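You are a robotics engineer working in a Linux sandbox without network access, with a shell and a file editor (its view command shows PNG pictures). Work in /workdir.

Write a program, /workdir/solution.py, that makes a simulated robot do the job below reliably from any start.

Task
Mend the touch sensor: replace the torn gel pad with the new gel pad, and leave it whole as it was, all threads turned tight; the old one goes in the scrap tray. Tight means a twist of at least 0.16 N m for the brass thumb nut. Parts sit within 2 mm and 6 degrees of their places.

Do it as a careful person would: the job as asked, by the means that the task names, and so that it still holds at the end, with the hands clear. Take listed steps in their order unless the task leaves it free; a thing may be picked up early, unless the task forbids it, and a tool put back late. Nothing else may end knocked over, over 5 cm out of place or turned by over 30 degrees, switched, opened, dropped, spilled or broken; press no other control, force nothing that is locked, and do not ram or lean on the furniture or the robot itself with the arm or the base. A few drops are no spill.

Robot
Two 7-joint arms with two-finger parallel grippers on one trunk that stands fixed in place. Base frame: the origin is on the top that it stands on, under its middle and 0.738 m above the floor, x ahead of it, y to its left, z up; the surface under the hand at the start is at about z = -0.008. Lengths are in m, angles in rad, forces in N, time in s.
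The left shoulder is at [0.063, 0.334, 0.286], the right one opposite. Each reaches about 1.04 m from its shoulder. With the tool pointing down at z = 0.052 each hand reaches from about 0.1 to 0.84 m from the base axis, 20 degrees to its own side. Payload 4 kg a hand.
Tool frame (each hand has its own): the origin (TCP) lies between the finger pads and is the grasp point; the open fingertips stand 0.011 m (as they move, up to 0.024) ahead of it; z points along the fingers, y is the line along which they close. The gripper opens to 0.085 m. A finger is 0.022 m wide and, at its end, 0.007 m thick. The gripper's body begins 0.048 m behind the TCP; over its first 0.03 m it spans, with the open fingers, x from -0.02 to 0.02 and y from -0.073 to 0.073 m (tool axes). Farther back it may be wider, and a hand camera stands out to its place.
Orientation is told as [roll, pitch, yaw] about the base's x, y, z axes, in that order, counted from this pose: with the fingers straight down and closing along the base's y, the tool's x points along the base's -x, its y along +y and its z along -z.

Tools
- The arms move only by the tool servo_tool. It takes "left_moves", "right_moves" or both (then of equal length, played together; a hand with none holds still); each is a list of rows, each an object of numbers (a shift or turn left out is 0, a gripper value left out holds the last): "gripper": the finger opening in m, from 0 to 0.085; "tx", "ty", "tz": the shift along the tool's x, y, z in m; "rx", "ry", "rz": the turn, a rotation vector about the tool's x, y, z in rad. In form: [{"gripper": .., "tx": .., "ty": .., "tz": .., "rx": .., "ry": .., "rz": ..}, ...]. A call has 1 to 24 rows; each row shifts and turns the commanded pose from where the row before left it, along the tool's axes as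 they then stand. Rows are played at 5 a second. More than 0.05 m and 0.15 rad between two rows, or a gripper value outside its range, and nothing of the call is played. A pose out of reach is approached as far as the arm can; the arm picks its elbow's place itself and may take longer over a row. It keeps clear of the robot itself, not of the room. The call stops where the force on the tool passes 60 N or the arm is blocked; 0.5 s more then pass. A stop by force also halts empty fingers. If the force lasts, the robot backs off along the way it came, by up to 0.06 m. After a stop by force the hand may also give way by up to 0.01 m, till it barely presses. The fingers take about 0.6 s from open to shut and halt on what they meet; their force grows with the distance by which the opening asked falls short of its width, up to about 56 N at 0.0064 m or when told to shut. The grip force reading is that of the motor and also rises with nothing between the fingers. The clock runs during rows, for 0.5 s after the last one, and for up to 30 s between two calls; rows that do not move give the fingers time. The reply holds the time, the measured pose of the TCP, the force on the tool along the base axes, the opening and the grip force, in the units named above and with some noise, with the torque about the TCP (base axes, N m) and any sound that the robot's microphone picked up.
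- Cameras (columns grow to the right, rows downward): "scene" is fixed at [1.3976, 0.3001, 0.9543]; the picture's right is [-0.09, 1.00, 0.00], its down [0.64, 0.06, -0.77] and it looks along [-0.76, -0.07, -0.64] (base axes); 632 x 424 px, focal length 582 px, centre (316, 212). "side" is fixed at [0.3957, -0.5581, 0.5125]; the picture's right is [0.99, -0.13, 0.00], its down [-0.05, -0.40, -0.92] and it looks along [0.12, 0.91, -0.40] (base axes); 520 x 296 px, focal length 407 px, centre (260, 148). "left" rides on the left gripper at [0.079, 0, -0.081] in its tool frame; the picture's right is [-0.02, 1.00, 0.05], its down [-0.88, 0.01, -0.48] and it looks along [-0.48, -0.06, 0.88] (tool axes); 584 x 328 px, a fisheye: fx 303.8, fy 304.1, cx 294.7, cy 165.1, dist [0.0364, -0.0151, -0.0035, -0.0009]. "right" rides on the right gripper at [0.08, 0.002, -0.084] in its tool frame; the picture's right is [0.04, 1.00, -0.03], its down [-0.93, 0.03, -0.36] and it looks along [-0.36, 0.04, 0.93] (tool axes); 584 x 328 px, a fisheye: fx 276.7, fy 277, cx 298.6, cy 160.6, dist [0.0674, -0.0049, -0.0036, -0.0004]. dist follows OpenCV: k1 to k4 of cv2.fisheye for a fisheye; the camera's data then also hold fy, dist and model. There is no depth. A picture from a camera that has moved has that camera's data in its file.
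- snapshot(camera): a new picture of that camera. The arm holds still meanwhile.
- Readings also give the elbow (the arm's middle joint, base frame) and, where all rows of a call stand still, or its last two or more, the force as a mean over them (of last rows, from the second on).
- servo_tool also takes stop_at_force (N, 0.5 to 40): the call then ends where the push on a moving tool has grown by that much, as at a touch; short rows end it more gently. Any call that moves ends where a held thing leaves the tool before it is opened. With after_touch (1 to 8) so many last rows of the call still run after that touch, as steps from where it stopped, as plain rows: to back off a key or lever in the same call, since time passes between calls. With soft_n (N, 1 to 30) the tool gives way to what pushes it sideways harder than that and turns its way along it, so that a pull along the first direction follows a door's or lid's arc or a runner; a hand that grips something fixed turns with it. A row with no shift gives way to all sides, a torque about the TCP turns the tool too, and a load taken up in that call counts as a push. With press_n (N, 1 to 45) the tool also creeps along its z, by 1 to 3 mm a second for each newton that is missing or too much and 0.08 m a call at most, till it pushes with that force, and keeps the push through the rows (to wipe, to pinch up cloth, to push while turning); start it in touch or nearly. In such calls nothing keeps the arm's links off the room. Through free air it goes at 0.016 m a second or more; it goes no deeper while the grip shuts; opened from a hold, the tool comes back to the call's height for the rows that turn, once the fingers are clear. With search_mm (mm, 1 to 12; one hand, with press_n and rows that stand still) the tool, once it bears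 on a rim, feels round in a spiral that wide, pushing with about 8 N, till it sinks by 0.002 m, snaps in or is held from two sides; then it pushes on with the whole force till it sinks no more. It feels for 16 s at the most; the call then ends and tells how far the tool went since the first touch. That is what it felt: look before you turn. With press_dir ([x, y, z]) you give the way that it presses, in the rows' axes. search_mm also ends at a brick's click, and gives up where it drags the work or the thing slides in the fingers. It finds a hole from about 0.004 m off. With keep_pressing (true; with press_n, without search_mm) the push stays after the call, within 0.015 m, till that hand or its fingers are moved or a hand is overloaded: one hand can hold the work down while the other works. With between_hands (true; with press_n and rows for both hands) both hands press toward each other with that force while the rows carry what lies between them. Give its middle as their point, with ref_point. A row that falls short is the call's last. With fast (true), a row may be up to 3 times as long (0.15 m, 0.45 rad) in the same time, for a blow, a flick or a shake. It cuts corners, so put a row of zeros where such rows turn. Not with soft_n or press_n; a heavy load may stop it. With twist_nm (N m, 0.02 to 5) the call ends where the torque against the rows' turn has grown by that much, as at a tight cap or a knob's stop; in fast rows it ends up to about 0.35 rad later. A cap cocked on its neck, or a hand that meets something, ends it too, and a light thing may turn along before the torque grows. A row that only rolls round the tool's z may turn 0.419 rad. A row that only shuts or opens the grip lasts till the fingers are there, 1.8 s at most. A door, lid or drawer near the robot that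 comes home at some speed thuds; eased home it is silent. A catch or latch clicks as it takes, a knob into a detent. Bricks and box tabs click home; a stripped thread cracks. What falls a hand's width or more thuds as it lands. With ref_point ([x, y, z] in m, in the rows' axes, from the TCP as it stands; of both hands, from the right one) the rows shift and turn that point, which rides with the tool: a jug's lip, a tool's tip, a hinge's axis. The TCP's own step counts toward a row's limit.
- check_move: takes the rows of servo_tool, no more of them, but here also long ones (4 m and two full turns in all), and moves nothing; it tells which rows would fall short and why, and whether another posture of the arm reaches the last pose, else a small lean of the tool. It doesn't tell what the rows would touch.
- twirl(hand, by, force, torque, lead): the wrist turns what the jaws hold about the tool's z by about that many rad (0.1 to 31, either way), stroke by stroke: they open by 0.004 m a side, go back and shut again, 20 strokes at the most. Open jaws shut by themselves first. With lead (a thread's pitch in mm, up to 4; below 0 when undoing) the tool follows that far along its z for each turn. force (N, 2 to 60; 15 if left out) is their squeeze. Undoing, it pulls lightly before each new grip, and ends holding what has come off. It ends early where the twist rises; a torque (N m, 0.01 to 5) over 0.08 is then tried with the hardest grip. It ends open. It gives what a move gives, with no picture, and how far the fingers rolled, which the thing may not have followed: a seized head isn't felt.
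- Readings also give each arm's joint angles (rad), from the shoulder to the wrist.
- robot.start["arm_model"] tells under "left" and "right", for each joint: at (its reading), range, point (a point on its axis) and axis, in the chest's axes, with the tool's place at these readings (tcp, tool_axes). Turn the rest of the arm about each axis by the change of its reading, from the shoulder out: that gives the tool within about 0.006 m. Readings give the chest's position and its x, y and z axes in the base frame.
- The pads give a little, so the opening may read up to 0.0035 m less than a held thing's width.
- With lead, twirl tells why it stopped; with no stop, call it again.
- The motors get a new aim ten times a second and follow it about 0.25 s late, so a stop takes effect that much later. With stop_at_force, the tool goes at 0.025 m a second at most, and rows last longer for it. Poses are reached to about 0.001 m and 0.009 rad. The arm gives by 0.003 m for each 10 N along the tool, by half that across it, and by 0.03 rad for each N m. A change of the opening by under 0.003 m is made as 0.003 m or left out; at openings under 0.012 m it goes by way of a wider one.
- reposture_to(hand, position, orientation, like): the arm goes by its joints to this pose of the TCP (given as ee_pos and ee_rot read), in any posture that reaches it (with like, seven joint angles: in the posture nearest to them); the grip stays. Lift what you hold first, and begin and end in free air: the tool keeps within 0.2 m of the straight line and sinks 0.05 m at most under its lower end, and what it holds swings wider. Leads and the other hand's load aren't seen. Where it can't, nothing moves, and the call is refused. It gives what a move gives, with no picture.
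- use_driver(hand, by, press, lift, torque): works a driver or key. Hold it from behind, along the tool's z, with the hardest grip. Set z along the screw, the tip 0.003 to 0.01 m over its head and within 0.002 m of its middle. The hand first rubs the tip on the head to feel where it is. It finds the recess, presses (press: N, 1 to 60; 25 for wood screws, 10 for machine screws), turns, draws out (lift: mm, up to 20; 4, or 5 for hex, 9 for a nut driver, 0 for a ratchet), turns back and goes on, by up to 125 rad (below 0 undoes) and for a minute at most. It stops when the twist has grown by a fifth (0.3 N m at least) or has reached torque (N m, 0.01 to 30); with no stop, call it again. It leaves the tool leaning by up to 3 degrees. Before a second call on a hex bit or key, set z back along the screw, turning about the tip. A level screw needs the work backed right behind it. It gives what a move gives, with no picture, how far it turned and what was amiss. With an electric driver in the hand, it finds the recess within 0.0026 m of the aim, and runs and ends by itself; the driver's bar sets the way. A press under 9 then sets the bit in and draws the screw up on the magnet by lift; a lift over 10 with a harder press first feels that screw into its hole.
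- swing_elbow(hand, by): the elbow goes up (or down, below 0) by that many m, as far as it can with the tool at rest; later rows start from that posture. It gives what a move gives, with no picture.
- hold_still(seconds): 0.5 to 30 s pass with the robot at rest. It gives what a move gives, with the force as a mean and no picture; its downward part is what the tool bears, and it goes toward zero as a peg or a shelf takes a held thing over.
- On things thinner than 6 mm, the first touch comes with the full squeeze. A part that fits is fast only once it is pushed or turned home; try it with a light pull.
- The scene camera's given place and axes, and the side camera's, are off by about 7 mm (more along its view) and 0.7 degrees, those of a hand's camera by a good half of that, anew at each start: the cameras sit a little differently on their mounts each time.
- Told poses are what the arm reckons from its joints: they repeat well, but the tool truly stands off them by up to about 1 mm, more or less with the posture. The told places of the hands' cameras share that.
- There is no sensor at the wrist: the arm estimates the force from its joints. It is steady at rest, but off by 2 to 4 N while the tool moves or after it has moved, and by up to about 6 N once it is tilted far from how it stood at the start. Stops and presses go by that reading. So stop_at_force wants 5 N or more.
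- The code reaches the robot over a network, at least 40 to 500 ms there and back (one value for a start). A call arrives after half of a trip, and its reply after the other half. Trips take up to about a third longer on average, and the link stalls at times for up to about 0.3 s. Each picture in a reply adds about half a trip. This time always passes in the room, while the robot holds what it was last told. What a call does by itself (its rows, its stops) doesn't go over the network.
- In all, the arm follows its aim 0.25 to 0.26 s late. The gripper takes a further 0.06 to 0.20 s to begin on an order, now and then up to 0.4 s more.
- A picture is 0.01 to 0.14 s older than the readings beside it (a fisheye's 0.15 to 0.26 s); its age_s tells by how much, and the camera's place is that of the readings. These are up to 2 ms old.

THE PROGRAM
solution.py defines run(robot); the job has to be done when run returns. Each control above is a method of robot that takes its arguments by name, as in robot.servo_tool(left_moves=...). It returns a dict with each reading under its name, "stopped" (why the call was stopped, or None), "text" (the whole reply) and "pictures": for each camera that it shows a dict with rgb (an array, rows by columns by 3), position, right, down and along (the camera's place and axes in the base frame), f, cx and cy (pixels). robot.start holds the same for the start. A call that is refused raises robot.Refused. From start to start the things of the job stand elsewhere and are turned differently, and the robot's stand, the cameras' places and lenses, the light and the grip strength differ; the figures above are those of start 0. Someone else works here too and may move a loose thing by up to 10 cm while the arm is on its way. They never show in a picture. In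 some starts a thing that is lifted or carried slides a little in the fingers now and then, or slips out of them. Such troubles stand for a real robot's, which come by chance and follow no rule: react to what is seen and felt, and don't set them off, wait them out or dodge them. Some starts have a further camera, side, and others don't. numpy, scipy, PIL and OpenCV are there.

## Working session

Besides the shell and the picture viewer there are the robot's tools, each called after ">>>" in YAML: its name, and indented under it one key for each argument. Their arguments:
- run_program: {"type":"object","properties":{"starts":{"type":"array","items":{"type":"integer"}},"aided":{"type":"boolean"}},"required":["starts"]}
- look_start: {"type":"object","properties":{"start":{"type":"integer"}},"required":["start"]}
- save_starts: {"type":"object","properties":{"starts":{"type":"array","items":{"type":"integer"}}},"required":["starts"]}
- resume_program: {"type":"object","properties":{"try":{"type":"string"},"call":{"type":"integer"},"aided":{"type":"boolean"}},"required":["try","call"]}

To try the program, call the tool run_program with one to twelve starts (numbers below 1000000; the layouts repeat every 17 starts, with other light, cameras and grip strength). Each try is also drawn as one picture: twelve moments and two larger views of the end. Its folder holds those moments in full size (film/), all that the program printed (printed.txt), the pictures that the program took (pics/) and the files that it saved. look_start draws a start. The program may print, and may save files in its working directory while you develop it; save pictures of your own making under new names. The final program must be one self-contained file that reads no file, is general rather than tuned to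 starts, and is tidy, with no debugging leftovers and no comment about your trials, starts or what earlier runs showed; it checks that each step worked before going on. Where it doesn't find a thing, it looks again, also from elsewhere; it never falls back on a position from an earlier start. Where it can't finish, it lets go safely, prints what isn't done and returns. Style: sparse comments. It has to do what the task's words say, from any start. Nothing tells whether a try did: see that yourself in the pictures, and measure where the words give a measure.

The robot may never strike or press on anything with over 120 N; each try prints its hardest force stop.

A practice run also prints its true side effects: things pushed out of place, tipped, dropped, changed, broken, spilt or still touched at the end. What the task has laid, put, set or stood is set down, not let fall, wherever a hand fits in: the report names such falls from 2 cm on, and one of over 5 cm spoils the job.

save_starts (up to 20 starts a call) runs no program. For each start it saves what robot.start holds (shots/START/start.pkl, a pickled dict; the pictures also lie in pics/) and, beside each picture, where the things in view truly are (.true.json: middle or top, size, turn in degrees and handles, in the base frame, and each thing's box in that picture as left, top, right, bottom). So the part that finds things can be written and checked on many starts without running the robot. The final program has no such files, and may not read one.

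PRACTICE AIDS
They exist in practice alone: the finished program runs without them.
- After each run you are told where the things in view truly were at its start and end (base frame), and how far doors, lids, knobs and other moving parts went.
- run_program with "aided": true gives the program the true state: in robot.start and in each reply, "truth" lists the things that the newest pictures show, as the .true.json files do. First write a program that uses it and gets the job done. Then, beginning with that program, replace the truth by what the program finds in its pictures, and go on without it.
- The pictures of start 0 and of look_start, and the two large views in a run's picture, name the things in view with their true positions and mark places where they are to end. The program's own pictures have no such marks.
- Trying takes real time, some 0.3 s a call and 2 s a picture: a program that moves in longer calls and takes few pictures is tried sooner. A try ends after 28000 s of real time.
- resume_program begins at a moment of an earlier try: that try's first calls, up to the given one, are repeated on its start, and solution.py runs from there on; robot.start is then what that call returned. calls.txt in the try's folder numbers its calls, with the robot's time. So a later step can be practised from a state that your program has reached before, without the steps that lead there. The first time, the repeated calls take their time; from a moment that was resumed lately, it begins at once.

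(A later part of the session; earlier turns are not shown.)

```bash
cd /workdir; wc -l src/*; cat src/a_geom.py src/b_view.py src/c_shapes.py
```

```text
  185 src/a_geom.py
   72 src/b_view.py
  170 src/c_shapes.py
  115 src/d_fit.py
  192 src/e_find.py
  204 src/f_arm.py
  407 src/g_bench.py
  358 src/h_job.py
 1703 total
"""Replace the gel pad of the touch sensor."""
import heapq
import itertools
from collections import namedtuple
from contextlib import suppress

import cv2
import numpy as np
from scipy import ndimage
from scipy.spatial.transform import Rotation

MM = 0.001
UP = np.array([0.0, 0.0, 1.0])
FINGERS_DOWN = np.diag([-1.0, 1.0, -1.0, 1.0])
TALLEST, TALLEST_LOOSE = 0.29, 0.075
PLAY, BITE = 0.014, 0.011  # how much wider than a part the fingers open, and how much narrower they are told to shut
TIGHT = 0.26


class Trouble(Exception):
    """A step went wrong, and may be tried again."""


class Lost(Exception):
    """The job cannot go on."""


# ---------------------------------------------------------------- geometry

def frame(position=(0, 0, 0), turn=(0, 0, 0)):
    T = np.eye(4)
    T[:3, :3] = Rotation.from_rotvec(turn).as_matrix()
    T[:3, 3] = position
    return T


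def level(position, yaw=0.0):
    return frame(position, (0, 0, yaw))


def tool(position, yaw, lean=0.0, slant=0.0):
    """Fingers down, leaning about the line along which they close; that line may slant."""
    return level(position, yaw) @ frame(turn=(slant, 0, 0)) @ frame(turn=(0, lean, 0)) @ FINGERS_DOWN


def between(A, B, share):
    T = A @ frame(turn=turn_of(inv(A) @ B) * share)
    T[:3, 3] += (B - A)[:3, 3] * share
    return T


def raised(T, dz):
    return frame((0, 0, dz)) @ T


def at_height(T, z):
    return raised(T, z - T[2, 3])


def inv(T):
    return np.linalg.inv(T)


def apply(T, points):
    return np.asarray(points) @ T[:3, :3].T + T[:3, 3]


def turn_of(T):
    return Rotation.from_matrix(T[:3, :3]).as_rotvec()


def turn_between(A, B):
    return norm(turn_of(inv(A) @ B))


def yaw_of(T):
    """Heading, read off the y axis so that it holds for a pitched tool too."""
    return np.arctan2(-T[0, 1], T[1, 1])


def tilt_of(T):
    return np.arccos(np.clip(T[2, 2], -1, 1))


def lean_of(T):
    return np.arctan2(T[2, 0], -T[2, 2])


def slant_of(T):
    return np.arcsin(np.clip(T[2, 1], -1, 1))


def all_round(count):
    return np.arange(count) * 2 * np.pi / count


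def wrap(angle, period=2 * np.pi):
    return (angle + period / 2) % period - period / 2


def norm(v):
    return np.linalg.norm(v, axis=-1)


def apart(A, B):
    return norm(A[:2, 3] - B[:2, 3])


def cheapest(options):
    """The items of (cost, item) pairs, by rising cost."""
    return [item for _, item in sorted(options, key=lambda option: option[0])]


def least_cost(options):
    return min(cost for cost, _ in options)


def best_first(options, extra):
    """(cost, item) pairs by rising cost, after adding an extra cost that is reckoned only as far as needed."""
    heap = [(cost, k, False, item) for k, (cost, item) in enumerate(options) if np.isfinite(cost)]
    heapq.heapify(heap)
    while heap and np.isfinite(heap[0][0]):
        cost, k, whole, item = heapq.heappop(heap)
        if whole:
            yield cost, item
        else:
            heapq.heappush(heap, (cost + extra(item), k, True, item))


def box(half_x, half_y, z0, z1, x=0.0, y=0.0):
    return np.array([[x - half_x, y - half_y, z0], [x + half_x, y + half_y, z1]])


def walls(half_x, half_y, z0, z1, thickness):
    half = thickness / 2
    return [b for s in (-1, 1) for b in (box(half, half_y, z0, z1, x=s * (half_x - half)),
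                                         box(half_x, half, z0, z1, y=s * (half_y - half)))]


def corners(b):
    return np.array(list(itertools.product(*b.T)))


def lattice(b, step):
    axes = [np.linspace(lo, hi, int((hi - lo) / step) + 2) for lo, hi in b.T]
    return np.stack(np.meshgrid(*axes), -1).reshape(-1, 3)


def square_grid(centre, radius, cell):
    count = int(radius / cell)
    axis = np.arange(-count, count + 1) * cell
    return centre + np.stack(np.meshgrid(axis, axis, [0]), -1)[:, :, 0]


def grown(solids, margin):
    return [(T, b + np.outer([-1, 1], np.ones(3) * margin)) for T, b in solids]


def crossing(starts, ends, solid):
    """The fractions of their way at which lines enter and leave a (pose, box) solid."""
    back, b = inv(solid[0]), solid[1]
    start = apply(back, starts)
    way = apply(back, ends) - start
    way[np.abs(way) < 1e-9] = 1e-9
    t0, t1 = (b[0] - start) / way, (b[1] - start) / way
    return np.maximum(np.minimum(t0, t1).max(-1), 0), np.minimum(np.maximum(t0, t1).min(-1), 1)


def behind(points, eye, solids):
    hidden, length = np.zeros(points.shape[:-1], bool), norm(points - eye)
    for solid in solids:
        enter, leave = crossing(eye, points, solid)
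        hidden |= (leave - enter) * length > 0.3 * MM
    return hidden


def tops(points, solids):
    """The height of the highest solid over or under each point."""
    top, flat = np.full(points.shape[:-1], -1.0), points * [1, 1, 0]
    for solid in solids:
        enter, leave = crossing(flat + UP, flat - UP, solid)
        top = np.where(leave > enter, np.maximum(top, 1 - 2 * enter), top)
    return top


# ---------------------------------------------------------------- cameras

def tip_reach(gap):
    """How far the fingertips stand ahead of the TCP at this opening."""
    return 0.0112 + 0.05715 * (np.sqrt(1 - (gap / 0.1143 - 0.096) ** 2) - 0.7627)


def hand_boxes(gap):
    tip, half = tip_reach(gap), gap / 2
    boxes = [box(0.022, 0.066 + gap / 10, -0.08, -0.04)]
    for side in (-1, 1):
        boxes += [box(0.012, 0.005, tip - 0.012, tip, y=side * (half + 0.0045)),
                  box(0.013, 0.009, tip - 0.036, tip - 0.012, y=side * (half + 0.0085)),
                  box(0.02, 0.021, -0.04, tip - 0.036, y=side * (half + 0.019))]
    return boxes


class View:
    """A picture with its camera. A hand camera shares its arm's mount correction."""

    def __init__(self, picture, arm=None):
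        self.rgb = np.asarray(picture["rgb"], np.float32)
        self.told = frame(picture["position"])
        axes = np.column_stack([picture[k] for k in ("right", "down", "along")])
        self.told[:3, :3] = Rotation.from_matrix(axes).as_matrix()
        self.focal = np.array([picture["f"], picture.get("fy", picture["f"])])
        self.centre = np.array([picture["cx"], picture["cy"]])
        self.dist = picture["dist"] if picture.get("model") == "fisheye" else None
        self.fix = arm.fix if arm else np.eye(4)
        self.hand = [(arm.pose, b) for b in hand_boxes(arm.gap)] if arm else []

    @property
    def pose(self):
        return self.told @ self.fix

    @property
    def eye(self):
        return self.pose[:3, 3]

    def bend(self, angle):
        return angle * np.polyval([*self.dist[::-1], 1], angle ** 2)

    def project(self, points):
        p = apply(inv(self.pose), points)
        if self.dist is None:
            gain = 1 / np.maximum(p[..., 2], 1e-3)
        else:
            r = np.hypot(p[..., 0], p[..., 1]) + 1e-12
            gain = self.bend(np.minimum(np.arctan2(r, p[..., 2]), 1.4)) / r
        return p[..., :2] * gain[..., None] * self.focal + self.centre

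    def on_plane(self, pixel, z):
        xy = (np.asarray(pixel, float) - self.centre) / self.focal
        if self.dist is not None:
            angles = np.linspace(0, 1.4, 600)
            r = norm(xy)[..., None] + 1e-12
            xy = xy / r * np.tan(np.interp(r, self.bend(angles), angles))
        ray = np.concatenate([xy, np.ones_like(xy[..., :1])], -1) @ self.pose[:3, :3].T
        return self.eye + ray * (z - self.eye[2]) / np.minimum(ray[..., 2:], -1e-3)

    def covers(self, pixels, margin=2):
        size = np.array(self.rgb.shape[1::-1])
        return ((pixels >= margin) & (pixels <= size - 1 - margin)).all(-1)

    def sees(self, points, solids=()):
        return self.covers(self.project(points)) & ~behind(points, self.eye, [*solids, *self.hand])


def sample(image, pixels):
    return ndimage.map_coordinates(image, [pixels[..., 1], pixels[..., 0]], order=1, mode="nearest")


# ---------------------------------------------------------------- part models

def rectangle(half_x, half_y, z, corner=1.0, side=1, hole=False):
    """Edge samples: the place, and the normals of the two faces that meet there."""
    rows = []
    for axis, sign in itertools.product((0, 1), (-1, 1)):
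        across, along = (half_x, half_y)[axis], (half_y, half_x)[axis] - corner - 1
        for t in np.linspace(-along, along, int(along / 1.8) + 2):
            place, normal = [t, t, z], [0, 0, 0]
            place[axis], normal[axis] = sign * across, -sign if hole else sign
            rows.append([*place, *normal, 0, 0, side])
    return rows


def circle(radius, z, x=0.0, y=0.0, side=1, hole=False):
    out = -1 if hole else 1
    angles = all_round(32 if radius > 8 else 12)
    return [[x + radius * c, y + radius * s, z, out * c, out * s, 0, 0, 0, side]
            for c, s in zip(np.cos(angles), np.sin(angles))]


def mirrored(*places):
    return [[sx * x, sy * y, z] for x, y, z in places for sx in (-1, 1) for sy in (-1, 1)]


def uprights(x, y, *heights):
    return [[*p, np.sign(p[0]), 0, 0, 0, np.sign(p[1]), 0] for z in heights for p in mirrored((x, y, z))]


def barrel(radius, *heights):
    """Edge samples between the narrow facets of a round wall."""
    def out(angle):
        return np.array([np.cos(angle), np.sin(angle), 0])

    return [[*radius * out(a) + z * UP, *out(a - np.pi / 24), *out(a + np.pi / 24)] for a in all_round(24) for z in heights]


def windowed(colour, thickness, half_x, half_y, seat):
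    end, bar = 25 + half_x / 2, 13 + half_y / 2
    return dict(
        colour=colour, size=(100, 52, thickness), tips=1.3, seat=seat, proud=6.5, tilts=(0.22, 0.6, 1.0),
        edges=rectangle(50.2, 26.2, thickness + 0.2, 4) + rectangle(half_x, half_y, thickness, hole=True)
        + circle(3.3, thickness, 40, hole=True) + circle(3.3, thickness, -40, hole=True),
        face=mirrored((44, 16, thickness), (30, 18, thickness), (30, 6, thickness), (18, 22, thickness)),
        boxes=[box(50 - end, 26, 0, thickness, x=s * end) for s in (-1, 1)]
        + [box(half_x, 26 - bar, 0, thickness, y=s * bar) for s in (-1, 1)],
        grips=[(0, 0, 0, 52, 0), (25, 0, 0, 52, 3), (-25, 0, 0, 52, 3)]
        + [(s * end, 0, 90, 50 - half_x, 7) for s in (-1, 1)] + [(0, s * bar, 0, 26 - half_y, 7) for s in (-1, 1)])


# In mm at scale 1, from the middle of each part's foot.
#   tips: height of the fingertips in the grip     grips: x, y, heading in degrees, width, cost
#   seat: height of the foot in the whole sensor   proud: any higher over its seat, and it has caught
#   tilts: how it may lie after a fall             pivots: grips for righting it, with their place in full
STUD_X, STUD_TOP = 40, 81
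DRAWINGS = {
    "base": dict(
        colour="pale", size=(160, 110, 57),
        edges=sum((circle(4.15, 10.9, x, y) for x, y, _ in mirrored((71.2, 46.2, 0))), rectangle(80.2, 55.4, 7.9)),
        face=mirrored((72, 25, 8), (72, 8, 8), (50, 47, 8), (20, 47, 8)),
        boxes=[box(80, 55, 0, 8), box(59.4, 35.4, 8, 47), box(56, 32, 47, 57),
               box(3, 3, 57, STUD_TOP, STUD_X), box(3, 3, 57, STUD_TOP, -STUD_X)]),
    "hood": dict(
        colour="reddish", size=(118.8, 70.8, 68), tips=50.5, seat=48, proud=7,
        tilts=(0.22, 0.6, 1.0, np.pi / 2, 2.05, 2.53, 2.95),
        edges=rectangle(59.2, 35, 48) + rectangle(59.6, 35.4, 0.3, side=-1) + uprights(59.1, 35, *range(6, 44, 4))
        + rectangle(56.2, 32.4, 0, side=-1, hole=True) + rectangle(24.5, 7.6, 67.4),
        face=mirrored((48, 24, 48), (48, 8, 48), (30, 26, 48), (48, 35, 30), (20, 35, 30)),
        boxes=[box(59, 35, 45, 48), box(24.5, 7.6, 48, 67.4), *walls(59, 35, 0, 45, 2.6)],
        grips=[(0, 0, 0, 16, 0), (0, 0, 90, 50, 10)],
        pivots=[((0, 0, 64), 0, 16, 0), ((0, 0, 64), 90, 50, 0)]
        + [(place, 90, 3, 6) for place in mirrored((57.7, 10, 9))]
        + [(place, 0, 3, 6) for place in mirrored((15, 33.8, 9))]),
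    "nut": dict(
        colour="brass", size=(22, 22, 15), tips=2, seat=74, proud=8.2, tilts=(0.35, np.pi / 2, 1.85, np.pi),
        edges=circle(10.9, 15.3) + 2 * circle(3.1, 15.2, hole=True)
        + barrel(11.2, *np.linspace(5.5, 13.5, 8)) + circle(10.9, 4, side=-1)
        + barrel(7, 1, 2, 3) + circle(7, 0, side=-1) + 2 * circle(3.1, 0, side=-1, hole=True),
        face=mirrored((7, 2.5, 11), (2.5, 7, 11)),
        boxes=[box(10.9, 1, 4, 15), box(9.5, 5.5, 4, 15), box(5.5, 9.5, 4, 15), box(5, 5, 0, 4)],
        grips=[(0, 0, 0, 22, 0)], pivots=[((0, 0, 9.5), 0, 22, 0)]),
    "plate": windowed("metal", 8, 18.5, 13.5, 66),
    "ring": windowed("green", 9, 22.3, 17.3, 57),
    "pad": dict(
        colour="pale", size=(44, 34, 24), tips=4.8, seat=53.5, proud=1.5,
        tilts=(0.45, 0.9, np.pi / 2, 1.94, 2.35, 2.75, np.pi),
        edges=rectangle(22.15, 17.25, 12) + rectangle(22.1, 17.1, 0, side=-1) + uprights(22.1, 17.1, 3, 5, 7, 9),
        face=mirrored((12, 8, 22), (7, 8, 22), (2, 8, 22)),
        boxes=[box(22, 17, 0, 12), box(17.5, 12.5, 12, 24)],
        grips=[(0, 0, 0, 34, 0), (0, 0, 90, 44, 4)], pivots=[((0, 0, 6), 0, 34, 0), ((0, 0, 6), 90, 44, 4)]),
}
Grasp = namedtuple("Grasp", "cost width pose")


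class Part:
    def __init__(self, name, kind):
        self.name, self.kind, self.drawing = name, kind, DRAWINGS[kind]
        self.colour = self.drawing["colour"]
        self.pose = self.seat = None
        self.strayed = self.fastened = False
        self.missed = []
        self.resize(1.0)

    def resize(self, scale):
        self.scale = scale
        points, self.walls, self.caps = np.hsplit(np.array(self.drawing["edges"], float), 3)
        self.points, self.tangents = points * scale * MM, np.cross(self.caps, self.walls)
        self.tangents /= norm(self.tangents)[:, None]
        self.sharp = (self.walls * self.caps).sum(1) < 0.5
        for key in ("size", "face", "boxes", "tips", "proud"):
            setattr(self, key, np.array(self.drawing.get(key, 0)) * scale * MM)
        self.middle = self.size * UP / 2
        self.body = np.vstack([lattice(b, self.size[0] / 8) for b in self.boxes])

    @property
    def seated(self):
        off = inv(self.seat) @ self.pose
        askew = 0 if self.kind == "nut" else abs(wrap(yaw_of(off), np.pi))
        return max(norm(off[:2, 3]), abs(off[2, 3])) < 1.5 * MM and max(askew, tilt_of(off)) < 0.06

    @property
    def on_stud(self):
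        return self.kind == "nut" and apart(self.pose, self.seat) < 2.5 * MM and tilt_of(self.pose) < 0.3

    @property
    def flat(self):
        return tilt_of(self.pose) < 0.01

    @property
    def toppled(self):
        return "pivots" in self.drawing and tilt_of(self.pose) > 0.8

    def solids(self, pose=None):
        return [(self.pose if pose is None else pose, b) for b in self.boxes]

    def postures(self):
        """Ways in which it may lie on a level spot, upright first."""
        axes = np.eye(3)[1:2] if self.kind == "nut" else np.eye(3)[:2]
        poses = [frame(turn=axis * tilt) @ frame(-self.middle) for axis in axes for tilt in self.drawing["tilts"]]
        return [np.eye(4), *(raised(T, -apply(T, self.body)[:, 2].min()) for T in poses)]

    def upright_grips(self, to_turn):
        unit, leans = self.scale * MM, [0] if to_turn else (0, 0.2, -0.2, 0.4, -0.4, 0.6)
        for x, y, heading, width, cost in self.drawing["grips"]:
            for back, lean, rise in itertools.product((0, 180), leans, (0, 2.5 * MM)):
                place = x * unit, y * unit, self.tips + rise + 0.011 * abs(lean)
                yield cost + 1200 * rise, width * unit, tool(place, np.radians(heading + back), lean)

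    def righting_grips(self):
        unit, pivots = self.scale * MM, [(*pivot, 0) for pivot in self.drawing["pivots"]]
        if self.kind == "nut":
            pivots += [(pivots[0][0], 0, self.drawing["size"][2], 0, side * np.pi / 2) for side in (-1, 1)]
        depths = [6 * MM] if self.kind == "hood" else np.linspace(6 * MM, 0.01 - self.size[0] / 3, 3)
        skin = np.vstack([lattice(b, 4 * MM) for b in self.boxes])
        for place, heading, width, cost, slant in pivots:
            gap = width * unit + PLAY
            for back, lean, depth in itertools.product((0, 180), all_round(24), depths):
                tips = tool(np.array(place) * unit, np.radians(heading + back), lean, slant) @ frame(UP * depth)
                points = apply(inv(tips), skin) + UP * tip_reach(gap)
                if not any(((points > low - MM) & (points < high + MM)).all(1).any() for low, high in hand_boxes(gap)):
                    yield cost + 100 * (6 * MM - depth), width * unit, tips

    def grasps(self, to_turn):
        """The ways to take it as it lies, with the tool's pose in its frame; only along its axis if it is to turn."""
        shifts = (0, 5 * MM, -5 * MM) if self.kind in ("nut", "pad") and not to_turn else [0]
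        grips = self.righting_grips() if self.toppled else self.upright_grips(to_turn)
        for (cost, width, tips), shift in itertools.product(grips, shifts):
            yield Grasp(cost + 800 * abs(shift), width, tips @ frame((shift, 0, -tip_reach(width))))
```

```bash
cd /workdir; cat src/d_fit.py src/e_find.py
```

```text
# ---------------------------------------------------------------- fitting the models to pictures

def colours_at(view, pixels):
    return np.stack([sample(view.rgb[..., c], pixels) for c in range(3)], -1)


def rim_seen(eye, part, pose):
    """The edge samples that the part itself does not hide."""
    points = apply(pose, part.points)
    to_eye = (eye - points) @ pose[:3, :3]
    wall, cap, along = ((to_eye * axis).sum(1) / norm(to_eye) for axis in (part.walls, part.caps, part.tangents))
    shown = (wall * cap < 0) | (part.sharp & (np.minimum(wall, cap) >= 0))
    return np.flatnonzero(shown & (abs(along) < 0.85) & ~behind(points, eye, part.solids(pose)))


def outline(view, part, pose, others=()):
    """The edge samples that the view shows: their indices, pixels and normals."""
    index, R = rim_seen(view.eye, part, pose), pose[:3, :3]
    index = index[view.sees(apply(pose, part.points[index]), others)]
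    points = apply(pose, part.points[index])
    pixels = view.project(points)
    along = view.project(points + part.tangents[index] @ R.T * 0.2 * MM) - pixels
    normals = np.column_stack([-along[:, 1], along[:, 0]]) / (norm(along)[:, None] + 1e-9)
    return index, pixels, normals


def match_edges(view, part, pose, reach, others=()):
    """For each visible sample, the colour step across it that lies within reach (in pixels)."""
    index, pixels, normals = outline(view, part, pose, others)
    steps = np.arange(-reach - 1.5, reach + 1.51, 0.5)
    along = normals[:, ::-1] * [1, -1]
    line = pixels[:, None] + steps[:, None] * normals[:, None]
    profile = np.mean([colours_at(view, line + k * along[:, None]) for k in (-1, 0, 1)], 0)
    slope = norm(profile[:, 2:] - profile[:, :-2])
    before, here, after = slope[:, :-2], slope[:, 1:-1], slope[:, 2:]
    steps = steps[2:-2]
    peaks = np.where((here >= before) & (here > after) & (here > 5), here / (here + 25), 0)
    best = (np.arange(len(index)), (peaks * np.exp(-(steps / reach) ** 2)).argmax(1))
    curve = np.minimum(before[best] - 2 * here[best] + after[best], -1e-6)
    offset = steps[best[1]] + np.clip(0.25 * (before[best] - after[best]) / curve, -0.5, 0.5)
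    return index, pixels + offset[:, None] * normals, normals, peaks[best]


FLAT, FREE = (0, 1, 5), (0, 1, 2, 3, 4, 5)
SCALE, MOUNT = (6,), (7, 8, 9, 10, 11, 12)


def fit(sights, pose, free=FLAT, reaches=(5, 3, 2, 2)):
    """Refine a pose on sights of (view, part, the part's place in that pose, other solids).

    SCALE and MOUNT among the free values also adjust the parts' size and the camera's mount.
    """
    free = list(free)
    spread = np.array([0.01] * 3 + [0.15] * 3 + [0.05] + [0.005] * 3 + [0.01] * 3)[free]
    fix, parts = sights[0][0].fix, {sight[1] for sight in sights}

    def placed(T, part, place):
        return T @ frame(np.array(place) * part.scale * MM)

    def moved(x):
        axes = level(pose[:3, 3], yaw_of(pose))
        return axes @ frame(x[:3], x[3:6]) @ inv(axes) @ pose

    for reach in reaches:
        matches = [match_edges(v, p, placed(pose, p, place), reach, o) for v, p, place, o in sights]
        strength = np.concatenate([m[3] for m in matches])
        if np.count_nonzero(strength) < 8:
            break
        old_fix = fix.copy()

        def errors(x):
            fix[:] = old_fix @ frame(x[7:10], x[10:13])
            T = moved(x) @ np.diag([1 + x[6]] * 3 + [1])
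            return np.concatenate([
                ((v.project(apply(placed(T, p, place), p.points[index])) - found) * normals).sum(1)
                for (v, p, place, _), (index, found, normals, _) in zip(sights, matches)])

        x = np.zeros(13)
        error = errors(x)
        J = np.column_stack([(errors(1e-5 * np.eye(13)[k]) - error) / 1e-5 for k in free])
        for soft in (0.6, 0.4, 0.25, 0.25):
            weight = strength / (1 + ((error + J @ x[free]) / (soft * reach)) ** 2)
            x[free] = -np.linalg.solve((J.T * weight) @ J + np.diag(spread ** -2), (J.T * weight) @ error)
        errors(x)
        pose = moved(x)
        if x[6]:
            for part in parts:
                part.resize(part.scale * (1 + x[6]))
    return pose


def fit_part(views, part, pose, others=(), **options):
    return fit([(view, part, (0, 0, 0), others) for view in views], pose, **options)


def edge_hits(view, part, pose, others):
    """How well each visible sample of the outline lies on an edge of the picture, and its normal."""
    index, found, normals, strength = match_edges(view, part, pose, 2, others)
    off = norm(found - view.project(apply(pose, part.points[index])))
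    return np.clip(strength / 0.35, 0, 1) * np.clip(2 - off / 0.8, 0, 1), normals


def agreement(view, part, pose, others=()):
    """The share of the part's outline that lies on edges of the picture."""
    hits, _ = edge_hits(view, part, pose, others)
    return hits.sum() / max(len(hits), 0.2 * part.sharp.sum())


def least_agreement(view, part, pose, others):
    """That share in the worst direction, which is small for a mere stripe."""
    hits, normals = edge_hits(view, part, pose, others)
    weights = (normals @ [np.cos(all_round(12) / 2), np.sin(all_round(12) / 2)]) ** 2
    return (hits @ weights / (weights.sum(0) + 1e-6)).min()


# ---------------------------------------------------------------- finding things

def coloured(rgb, colour):
    hsv = cv2.cvtColor(np.float32(rgb).reshape(-1, 1, 3) / 255, cv2.COLOR_RGB2HSV)
    hue, saturation, value = np.moveaxis(hsv.reshape(np.shape(rgb)), -1, 0)
    if colour == "pale":
        return (saturation < 0.33) & (value > 0.28)
    if colour == "metal":
        return ~coloured(rgb, "green") & (saturation < 0.65) & (value > 0.28)
    low, high, least = {"orange": (10, 37, 0.55), "reddish": (0, 37, 0.55), "yellow": (34, 70, 0.55),
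                        "green": (105, 178, 0.25), "brass": (25, 66, 0.3)}[colour]
    match = (hue > low) & (hue < high) & (saturation > least) & (value > 0.1)
    return match | (value > 0.93) if colour == "brass" else match


def blobs(view, colour):
    mask = coloured(cv2.GaussianBlur(view.rgb, (0, 0), 0.8), colour).astype(np.uint8)
    mask = cv2.morphologyEx(mask, cv2.MORPH_OPEN, np.ones((3, 3)))
    contours, _ = cv2.findContours(mask, cv2.RETR_EXTERNAL, cv2.CHAIN_APPROX_NONE)
    return sorted((c for c in contours if cv2.contourArea(c) > 100), key=cv2.contourArea, reverse=True)


def hood_places(views):
    """Rough places of orange things of the hood's size, the likeliest first."""
    found = []
    for view in views:
        for blob in blobs(view, "orange"):
            place = view.on_plane(blob[:, 0].mean(0), 0.075)
            area = cv2.contourArea(blob) * (norm(place - view.eye) / view.focal[0]) ** 2
            if 0.003 < area < 0.018 and norm(place) < 1.0:
                around = place + lattice(box(0.015, 0.015, -0.01, 0.01), 0.01)
                votes = sum((coloured(colours_at(v, v.project(around)), "orange") & v.sees(around)).mean()
                            for v in views)
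                found.append((-votes * min(area, 0.007) ** 2, place))
    places = []
    for place in cheapest(found):
        if all(norm(place - other) > 0.07 for other in places):
            places.append(place)
    return places


def footprint(view, colour, foot, top, smallest, largest):
    """Pose and size of an upright coloured box that is wholly in view, or None."""
    for blob in blobs(view, colour):
        if not view.covers(blob[:, 0]).all():
            continue
        low, high = (cv2.convexHull(np.float32(view.on_plane(blob[:, 0], z)[:, :2] / MM)) for z in (foot, top))
        area, common = cv2.intersectConvexConvex(low, high)
        if area <= 0:
            continue
        centre, sides, degrees = cv2.minAreaRect(common)
        size = np.sort(sides)[::-1] * MM
        if (size > smallest).all() and (size < largest).all() and area > 0.85 * np.prod(sides):
            yaw = np.radians(degrees + (90 if sides[0] < sides[1] else 0))
            return level((centre[0] * MM, centre[1] * MM, foot), yaw), size
    return None


def edge_field(view, grid, others):
    """Edge directions, as doubled angles, of the picture laid flat on the grid."""
    pixels = np.float32(view.project(grid))
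    image = cv2.GaussianBlur(cv2.remap(view.rgb, pixels, None, cv2.INTER_LINEAR), (0, 0), 0.8)
    gradient = cv2.Sobel(image, -1, 1, 0) / 8 + 1j * cv2.Sobel(image, -1, 0, 1) / 8
    field = (gradient ** 2).sum(-1) / ((np.abs(gradient) ** 2).sum(-1) + 80)
    coarse = view.sees(grid[::3, ::3], others)
    seen = np.kron(coarse, np.ones((3, 3)))[:len(grid), :len(grid)] * view.covers(pixels, 4)
    return np.float32(field.real * seen), np.float32(field.imag * seen)


def search(view, part, spot, posture, radius, others, keep):
    """Turn and slide the part about a spot to where its outline meets the most edges; gives (cost, pose)."""
    yaws = all_round(2 * int(10 + 200 * part.size[0]))
    if abs(posture[2, 2]) > 0.999:
        yaws = yaws[:1 if part.kind == "nut" else len(yaws) // 2]
    guesses = [level(spot, yaw) @ posture for yaw in yaws]
    centre = apply(guesses[0], part.middle)
    cell = max(1.1 * norm(centre - view.eye) / view.focal[0], part.size[0] / 55)
    shifts = int(radius / cell)
    grid = square_grid(centre, radius + 1.2 * norm(part.size), cell)
    real, imaginary = edge_field(view, grid, others)
    span, found = 2 * shifts + 1, []
    for guess in guesses:
        points, R = apply(guess, part.points), guess[:3, :3]
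        index = rim_seen(view.eye, part, guess)
        index = index[::max(1, len(index) // 50)]
        if len(index) < 12:
            continue
        flat, ahead = (view.eye + (p - view.eye) * (centre[2] - view.eye[2]) / (p[:, 2:] - view.eye[2])
                       for p in (points[index], points[index] + part.tangents[index] @ R.T * MM))
        angles = 2 * np.arctan2(*(ahead - flat).T[1::-1]) + np.pi
        cells = np.clip(np.round((flat - grid[0, 0]) / cell).astype(int) - shifts, 0, len(grid) - span)
        score = np.zeros((span, span), np.float32)
        for (j, i, _), angle in zip(cells, np.float32(angles)):
            score += real[i:i + span, j:j + span] * np.cos(angle)
            score += imaginary[i:i + span, j:j + span] * np.sin(angle)
        for _ in range(max(2, keep // len(guesses))):
            _, peak, _, (j, i) = cv2.minMaxLoc(score)
            found.append((peak / len(index), frame(((j - shifts) * cell, (i - shifts) * cell, 0)) @ guess))
            cv2.circle(score, (j, i), 8, -99, -1)
    kept = []
    for peak, pose in sorted(found, key=lambda item: -item[0]):
        if sum(apart(pose, other) < 0.01 for _, other in kept) < 3 and looks_like(view, part, pose, others):
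            kept.append((-peak, pose))
            if len(kept) == keep:
                break
    return kept


def looks_like(view, part, pose, others=()):
    points = apply(pose, part.face)
    points = points[view.sees(points, others)]
    return len(points) > 2 and coloured(colours_at(view, view.project(points)), part.colour).mean() > 0.65


def shows_tear(view, pad, pose):
    points = apply(pose, lattice(box(10, 5, 24, 24), 1) * pad.scale * MM)
    grey = colours_at(view, view.project(points)).mean(-1)
    return np.percentile(grey, 6) < 0.65 * np.percentile(grey, 70)


def shows_neck(view, nut, pose):
    """The top of an upright nut is even all the way out from its hole."""
    rings = [np.array(circle(9, 15))[:, :3] * [share, share, 1] for share in np.linspace(0.5, 1, 10)]
    grey = colours_at(view, view.project(apply(pose, np.array(rings) * nut.scale * MM))).mean(-1)
    return np.median(np.ptp(grey, axis=0)) > 0.125 * (grey.mean() + 10)


def tray_solids(pose, size):
    return [(pose, b) for b in (box(*size / 2, -0.004, -0.001), *walls(*size / 2, 0, 0.025, 0.006))]


def tray_shown(view, pose, size, others):
    points = apply(pose, lattice(box(*size / 2 - 0.01, 0, 0), 0.008))
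    points = points[view.sees(points, others + grown(view.hand, 0.004))]
    note("   tray shown", len(points), coloured(colours_at(view, view.project(points)), "yellow").mean())
    return len(points) > 10 and coloured(colours_at(view, view.project(points)), "yellow").mean() > 0.75


def plain(view):
    """Pixels without an edge or a strong colour."""
    smooth = cv2.GaussianBlur(view.rgb, (0, 0), 1.5)
    light = np.log(smooth.mean(-1) + 30)
    slope = np.hypot(cv2.Sobel(light, -1, 1, 0), cv2.Sobel(light, -1, 0, 1)) / 8
    return (slope < 0.03) & (np.ptp(smooth, axis=-1) < 0.3 * smooth.max(-1) + 12)


class Table:
    """Where the bare table top is, as far as it is seen around the sensor."""

    CELL = 0.005

    def __init__(self, views, sensor, solids):
        self.grid = square_grid(sensor[:3, 3], 0.6, self.CELL)
        solids = grown(solids, 0.008)
        near = norm(self.grid - sensor[:3, 3]) < 0.15
        votes = np.zeros(self.grid.shape[:2])
        for view in views:
            pixels = view.project(self.grid)
            seen = view.sees(self.grid, solids + grown(view.hand, 0.004))
            grey = sample(cv2.GaussianBlur(view.rgb.mean(-1), (0, 0), 1.5), pixels)
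            usual = np.median(grey[seen & near])
            even = seen & (sample(cv2.erode(np.float32(plain(view)), np.ones((3, 3))), pixels) > 0.5)
            patches, _ = ndimage.label(even & (grey < 2.2 * usual + 20))
            seeds = np.bincount(patches[near & (grey < 1.3 * usual)], minlength=1)
            bare = np.isin(patches, 1 + np.flatnonzero(seeds[1:] > 20))
            votes += bare * 2.0 - seen
        covered = np.all([behind(self.grid, v.eye, grown(solids, 0.012)) for v in views], 0)
        pieces, _ = ndimage.label(ndimage.binary_opening((votes > 0) | covered, iterations=2))
        self.mask = pieces == pieces[len(pieces) // 2, len(pieces) // 2]
        specks, _ = ndimage.label(~self.mask)
        self.mask |= np.bincount(specks.ravel())[specks] < 25
        self.inside = ndimage.distance_transform_edt(self.mask) * self.CELL
        self.outside = ndimage.distance_transform_edt(~self.mask) * self.CELL
        # What is not bare table may rise like the leaflet does, which leans away from the sensor.
        crossed = self.read(1.0 * (self.inside < 0.02), np.linspace(sensor[:3, 3], self.grid, 60)).mean(0)
        depth = np.maximum(self.outside, crossed * norm(self.grid - sensor[:3, 3]) - 0.025)
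        self.hazard = np.where(self.mask, -1, np.minimum(1.6 * (depth - 0.004), TALLEST))

    def read(self, layer, points):
        return sample(layer, (points - self.grid[0, 0]) / self.CELL)

    def patches(self, view, part, solids):
        """Pixels amid patches of the part's colour that stand out on the table, those nearest to its size first."""
        pixels = view.project(self.grid)
        rgb, seen = colours_at(view, pixels), self.mask & view.sees(self.grid, solids + grown(view.hand, 0.004))
        usual = np.median(rgb[seen], 0) if seen.any() else 0
        labels, count = ndimage.label(seen & coloured(rgb, part.colour) & ((rgb - 1.4 * usual).max(-1) > 10))
        shares = np.bincount(labels.ravel()) * self.CELL ** 2 / np.prod(part.size[:2])
        return cheapest((abs(np.log(shares[k])), pixels[labels == k].mean(0))
                        for k in range(1, count + 1) if 0.15 < shares[k] < 5)
```

```bash
cd /workdir; cat src/f_arm.py
```

```text
# ---------------------------------------------------------------- the arms

def rows_along(poses):
    steps = [inv(A) @ B for A, B in zip(poses, poses[1:])]
    return [dict(zip(("tx", "ty", "tz", "rx", "ry", "rz"), map(float, [*S[:3, 3], *turn_of(S)]))) for S in steps]


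class Arm:
    WRIST = np.array([0, 0, -0.31])
    UPPER_ARM, FOREARM = 0.42, 0.314
    BEHIND_HAND = np.vstack([lattice(box(0.03, 0.035, -0.11, -0.065, x=0.085), 0.015),
                             lattice(box(0.048, 0.048, -0.25, -0.1), 0.04),
                             lattice(box(0.065, 0.065, -0.37, -0.25), 0.05)])

    def __init__(self, robot, hand):
        self.robot, self.hand = robot, hand
        model = robot.start["arm_model"][hand]
        self.shoulder = np.add(robot.start["chest position"], [*model["point"][0][:2], model["point"][1][2]])
        self.sense = np.sign(model["axis"][0][2])
        self.snapped = False
        self.read(robot.start)
        self.forget_aim()
        self.mount = inv(self.pose) @ View(robot.start["pictures"][hand]).told
        self.fix = np.eye(4)
        self.stowed = False

    def read(self, reply):
        keys = "ee_pos", "ee_rot", "finger_gap", "grasp_force", "joint angles", "elbow"
        position, angles, self.gap, self.squeeze, self.joints, self.elbow = (reply[f"{self.hand}_{k}"] for k in keys)
        self.pose = frame(position, Rotation.from_euler("xyz", angles).as_rotvec()) @ FINGERS_DOWN
        self.stopped, self.text = reply["stopped"] or "", reply["text"]
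        self.snapped |= "snap" in self.text

    def forget_aim(self, strained=False):
        """Go on from the measured pose. Under strain the commanded one lies elsewhere, as the next move shows."""
        self.aim, self.readings = self.pose, 0 if strained else 1

    def bearing(self, point):
        return np.arctan2(*(point - self.shoulder)[1::-1])

    def twist(self, pose):
        """The wrist's roll, from the middle of its range."""
        return wrap(yaw_of(pose) - self.bearing(apply(pose, self.WRIST)) - np.pi)

    def strain(self, pose):
        """How awkward a pose is: twisted, leaning, far, near, or with a straight wrist. Infinite if out of reach."""
        if pose[2, 2] > -0.4 or abs(slant_of(pose)) > 0.95:
            return np.inf
        wrist, twist = apply(pose, self.WRIST) - self.shoulder, self.twist(pose)
        span, radius = norm(wrist), norm(wrist[:2])
        if not 0.26 + 0.03 * (pose[2, 2] > -0.75) < span < 0.71 or radius < 0.17 or abs(twist) > 2.4:
            return np.inf
        forearm = np.arcsin(wrist[2] / span) - np.arccos(
            (self.FOREARM ** 2 + span ** 2 - self.UPPER_ARM ** 2) / (2 * self.FOREARM * span))
        out = np.array([*wrist[:2] / radius, 0])
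        along, under = np.cos(forearm) * out + np.sin(forearm) * UP, np.sin(forearm) * out - np.cos(forearm) * UP
        x, y, z = pose[:3, :3].T
        bend = np.arccos(min(1, along @ z))
        swivel = abs(np.arctan2(out[0] * z[1] - out[1] * z[0], under @ z))
        roll = abs(twist + wrap(np.arctan2(along @ y, along @ x) - twist))
        if not 0.1 < bend < 1.7 + min(0.25, pose[2, 3]) or swivel > 1.2 + min(1, bend) or roll > 2.7:
            return np.inf
        return (0.5 * twist ** 2 + 3 * abs(lean_of(pose)) + 6 * abs(slant_of(pose)) + 2 * max(0, swivel - 1)
                + 30 * max(0, span - 0.66) + 8 * max(0, 0.4 - bend) + 8 * max(0, roll - 2.4))

    def raise_elbow(self, slack=0.3):
        wrist = apply(self.pose, self.WRIST) - self.shoulder
        upright, plane = np.cross(wrist, UP), np.cross(wrist, self.elbow - self.shoulder)
        if upright @ plane < np.cos(slack) * norm(upright) * norm(plane):
            before = self.pose
            self.read(self.robot.swing_elbow(hand=self.hand, by=0.3))
            note(norm((before - self.pose)[:3, 3]) > 0.002 and ("   elbow moved the tool", (before - self.pose)[:3, 3]))
            self.forget_aim()

    def sweep(self, start, end):
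        """Poses from start to end that wind the wrist the right way and keep off the arm's own base."""
        roll = self.sense * self.joints[6]
        a, b = ([*(apply(T, self.WRIST) - self.shoulder), self.twist(T), lean_of(T), slant_of(T)]
                for T in (start, end))
        a[3] = roll + wrap(a[3] - roll)
        count = min(16, int(max(apart(start, end) / 0.039, norm(np.subtract(a, b)[3:]) / 0.25)) + 1)
        nearest, poses = min(0.3, norm(a[:2]), norm(b[:2])), []
        for x, y, z, twist, lean, slant in np.linspace(a, b, count + 1)[1:-1]:
            out = max(1, nearest / np.hypot(x, y))
            wrist = self.shoulder + [x * out, y * out, z]
            poses.append(tool(wrist, self.bearing(wrist) + np.pi + twist, lean, slant) @ frame(-self.WRIST))
        return [start, *poses, end]

    def can_follow(self, poses):
        try:
            reply = self.robot.check_move(**{f"{self.hand}_moves": rows_along([self.aim, *poses])})
        except self.robot.Refused:
            return False
        note("short" in reply["text"] and ("   check", reply["text"][:150], poses[-1][:3, 3]))
        return "short" not in reply["text"]

    def servo(self, rows, **options):
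        self.read(self.robot.servo_tool(**{f"{self.hand}_moves": rows}, **options))
        if self.stopped:
            self.forget_aim()

    def move(self, *goals, gap=None, step=0.04, rest=0, touch=None):
        """Go through the goals. With touch (N), tell whether something was met on the way."""
        path = [self.aim]
        for goal in goals:
            start, change = path[-1], inv(path[-1]) @ goal
            count = int(np.ceil(max(norm(change[:3, 3]) / step, norm(turn_of(change)) / 0.135, 0.1)))
            path += [between(start, goal, (k + 1) / count) for k in range(count)]
        path += path[-1:] * rest
        for first in range(1, len(path), 24):
            piece = path[first:first + 24]
            rows = rows_along([self.aim, *piece])
            if gap is not None:
                rows[0]["gripper"] = float(gap)
            self.aim = piece[-1]
            self.servo(rows, **({"stop_at_force": touch} if touch else {}))
            if touch and "force" in self.stopped:
                return True
            if self.stopped:
                raise Trouble(self.stopped)
            if not touch:
                self.check_aim()
        return False

    def check_aim(self):
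        miss = inv(self.aim) @ self.pose
        if self.readings and (norm(miss[:3, 3]) > 4 * MM or norm(turn_of(miss)) > 0.028):
            self.forget_aim(strained=True)
            note("   miss", miss[:3, 3], turn_of(miss))
            raise Trouble("the arm fell short")
        # Rows add to the commanded pose, which the readings only scatter around.
        self.readings += 1
        self.aim = between(self.aim, self.pose, 1 / min(self.readings, 12))

    def touch_down(self, goal, step=2 * MM, beyond=0.012, early=MM):
        """Sink to the goal and beyond until something bears the tool; a stop that comes early must repeat."""
        for _ in range(4):
            before = self.pose[2, 3]
            if not self.move(raised(goal, -beyond), step=step, touch=7):
                return False
            note("   touch at", round((self.pose - goal)[2, 3] / MM, 1), np.round((self.pose - goal)[:2, 3] / MM, 1))
            if not goal[2, 3] + early < self.pose[2, 3] < before - MM:
                break
        return True

    def press(self, force, **options):
        self.servo([{"tz": 0.0}] * 8, press_n=force, **options)
        note("   press", force, options, self.pose[:3, 3], self.stopped[28:70], self.text.split("first touch")[1:])
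        self.forget_aim(strained=not self.stopped)

    def pull_up(self, rise, tries):
        """Rise slowly, and aim higher while something holds the tool back; tells whether it got away."""
        enough = self.pose[2, 3] + 0.6 * rise
        for _ in range(tries):
            self.servo(rows_along([raised(self.aim, dz) for dz in np.linspace(0, rise, 13)]) + [{"tz": 0.0}] * 4)
            if self.stopped or self.pose[2, 3] > enough:
                break
        note("   pull", (self.pose[2, 3] - enough + 0.6 * rise) / MM, self.stopped, self.text.split(self.hand + "_contact_force")[1][:24])
        self.forget_aim(strained=not self.stopped)
        if "left the tool" in self.stopped:
            raise Trouble(self.stopped)
        return self.pose[2, 3] > enough

    def grip(self, gap):
        self.servo([{"gripper": float(np.clip(gap, 0, 0.085))}, {"tz": 0.0}, {"tz": 0.0}])

    def twirl(self, **options):
        self.read(self.robot.twirl(hand=self.hand, **options))
        note("   twirl", options, self.pose[:3, 3], self.gap, self.stopped, self.text.split("fingers rolled")[-1][:8])
        self.forget_aim()

    def reposture(self, radius, height, lean):
        """Untwist the arm, with the wrist at that radius and height and at its present bearing."""
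        bearing = self.bearing(apply(self.pose, self.WRIST))
        wrist = apply(level(self.shoulder * [1, 1, 0], bearing), (radius, 0, height))
        pose = tool(wrist, bearing + np.pi, lean) @ frame(-self.WRIST)
        if self.pose[2, 3] < 0.4:
            with suppress(Trouble):
                self.move(at_height(self.aim, 0.42))
        self.read(self.robot.reposture_to(
            hand=self.hand, position=pose[:3, 3].tolist(),
            orientation=Rotation.from_matrix((pose @ FINGERS_DOWN)[:3, :3]).as_euler("xyz").tolist(),
            like=[float(self.sense * bearing), 0.2, 0.0, 1.2, 0.0, 1.2, 0.0]))
        note("   reposture", self.hand, self.joints, self.stopped)
        self.forget_aim()

    def stow(self):
        if not self.stowed:
            self.reposture(0.2, 0.9, 1.2)
            self.stowed = True

    def unstow(self):
        self.reposture(0.38, 0.73, 0.2)
        self.stowed = False

    def untangle(self):
        """Undo a flip of the shoulder or the wrist."""
        if max(abs(self.joints[2]), abs(self.joints[4])) > 1.6 or self.joints[5] < 0:
            self.unstow()

    def view(self):
        return View(self.robot.snapshot(camera=self.hand)["pictures"][self.hand], self)
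```

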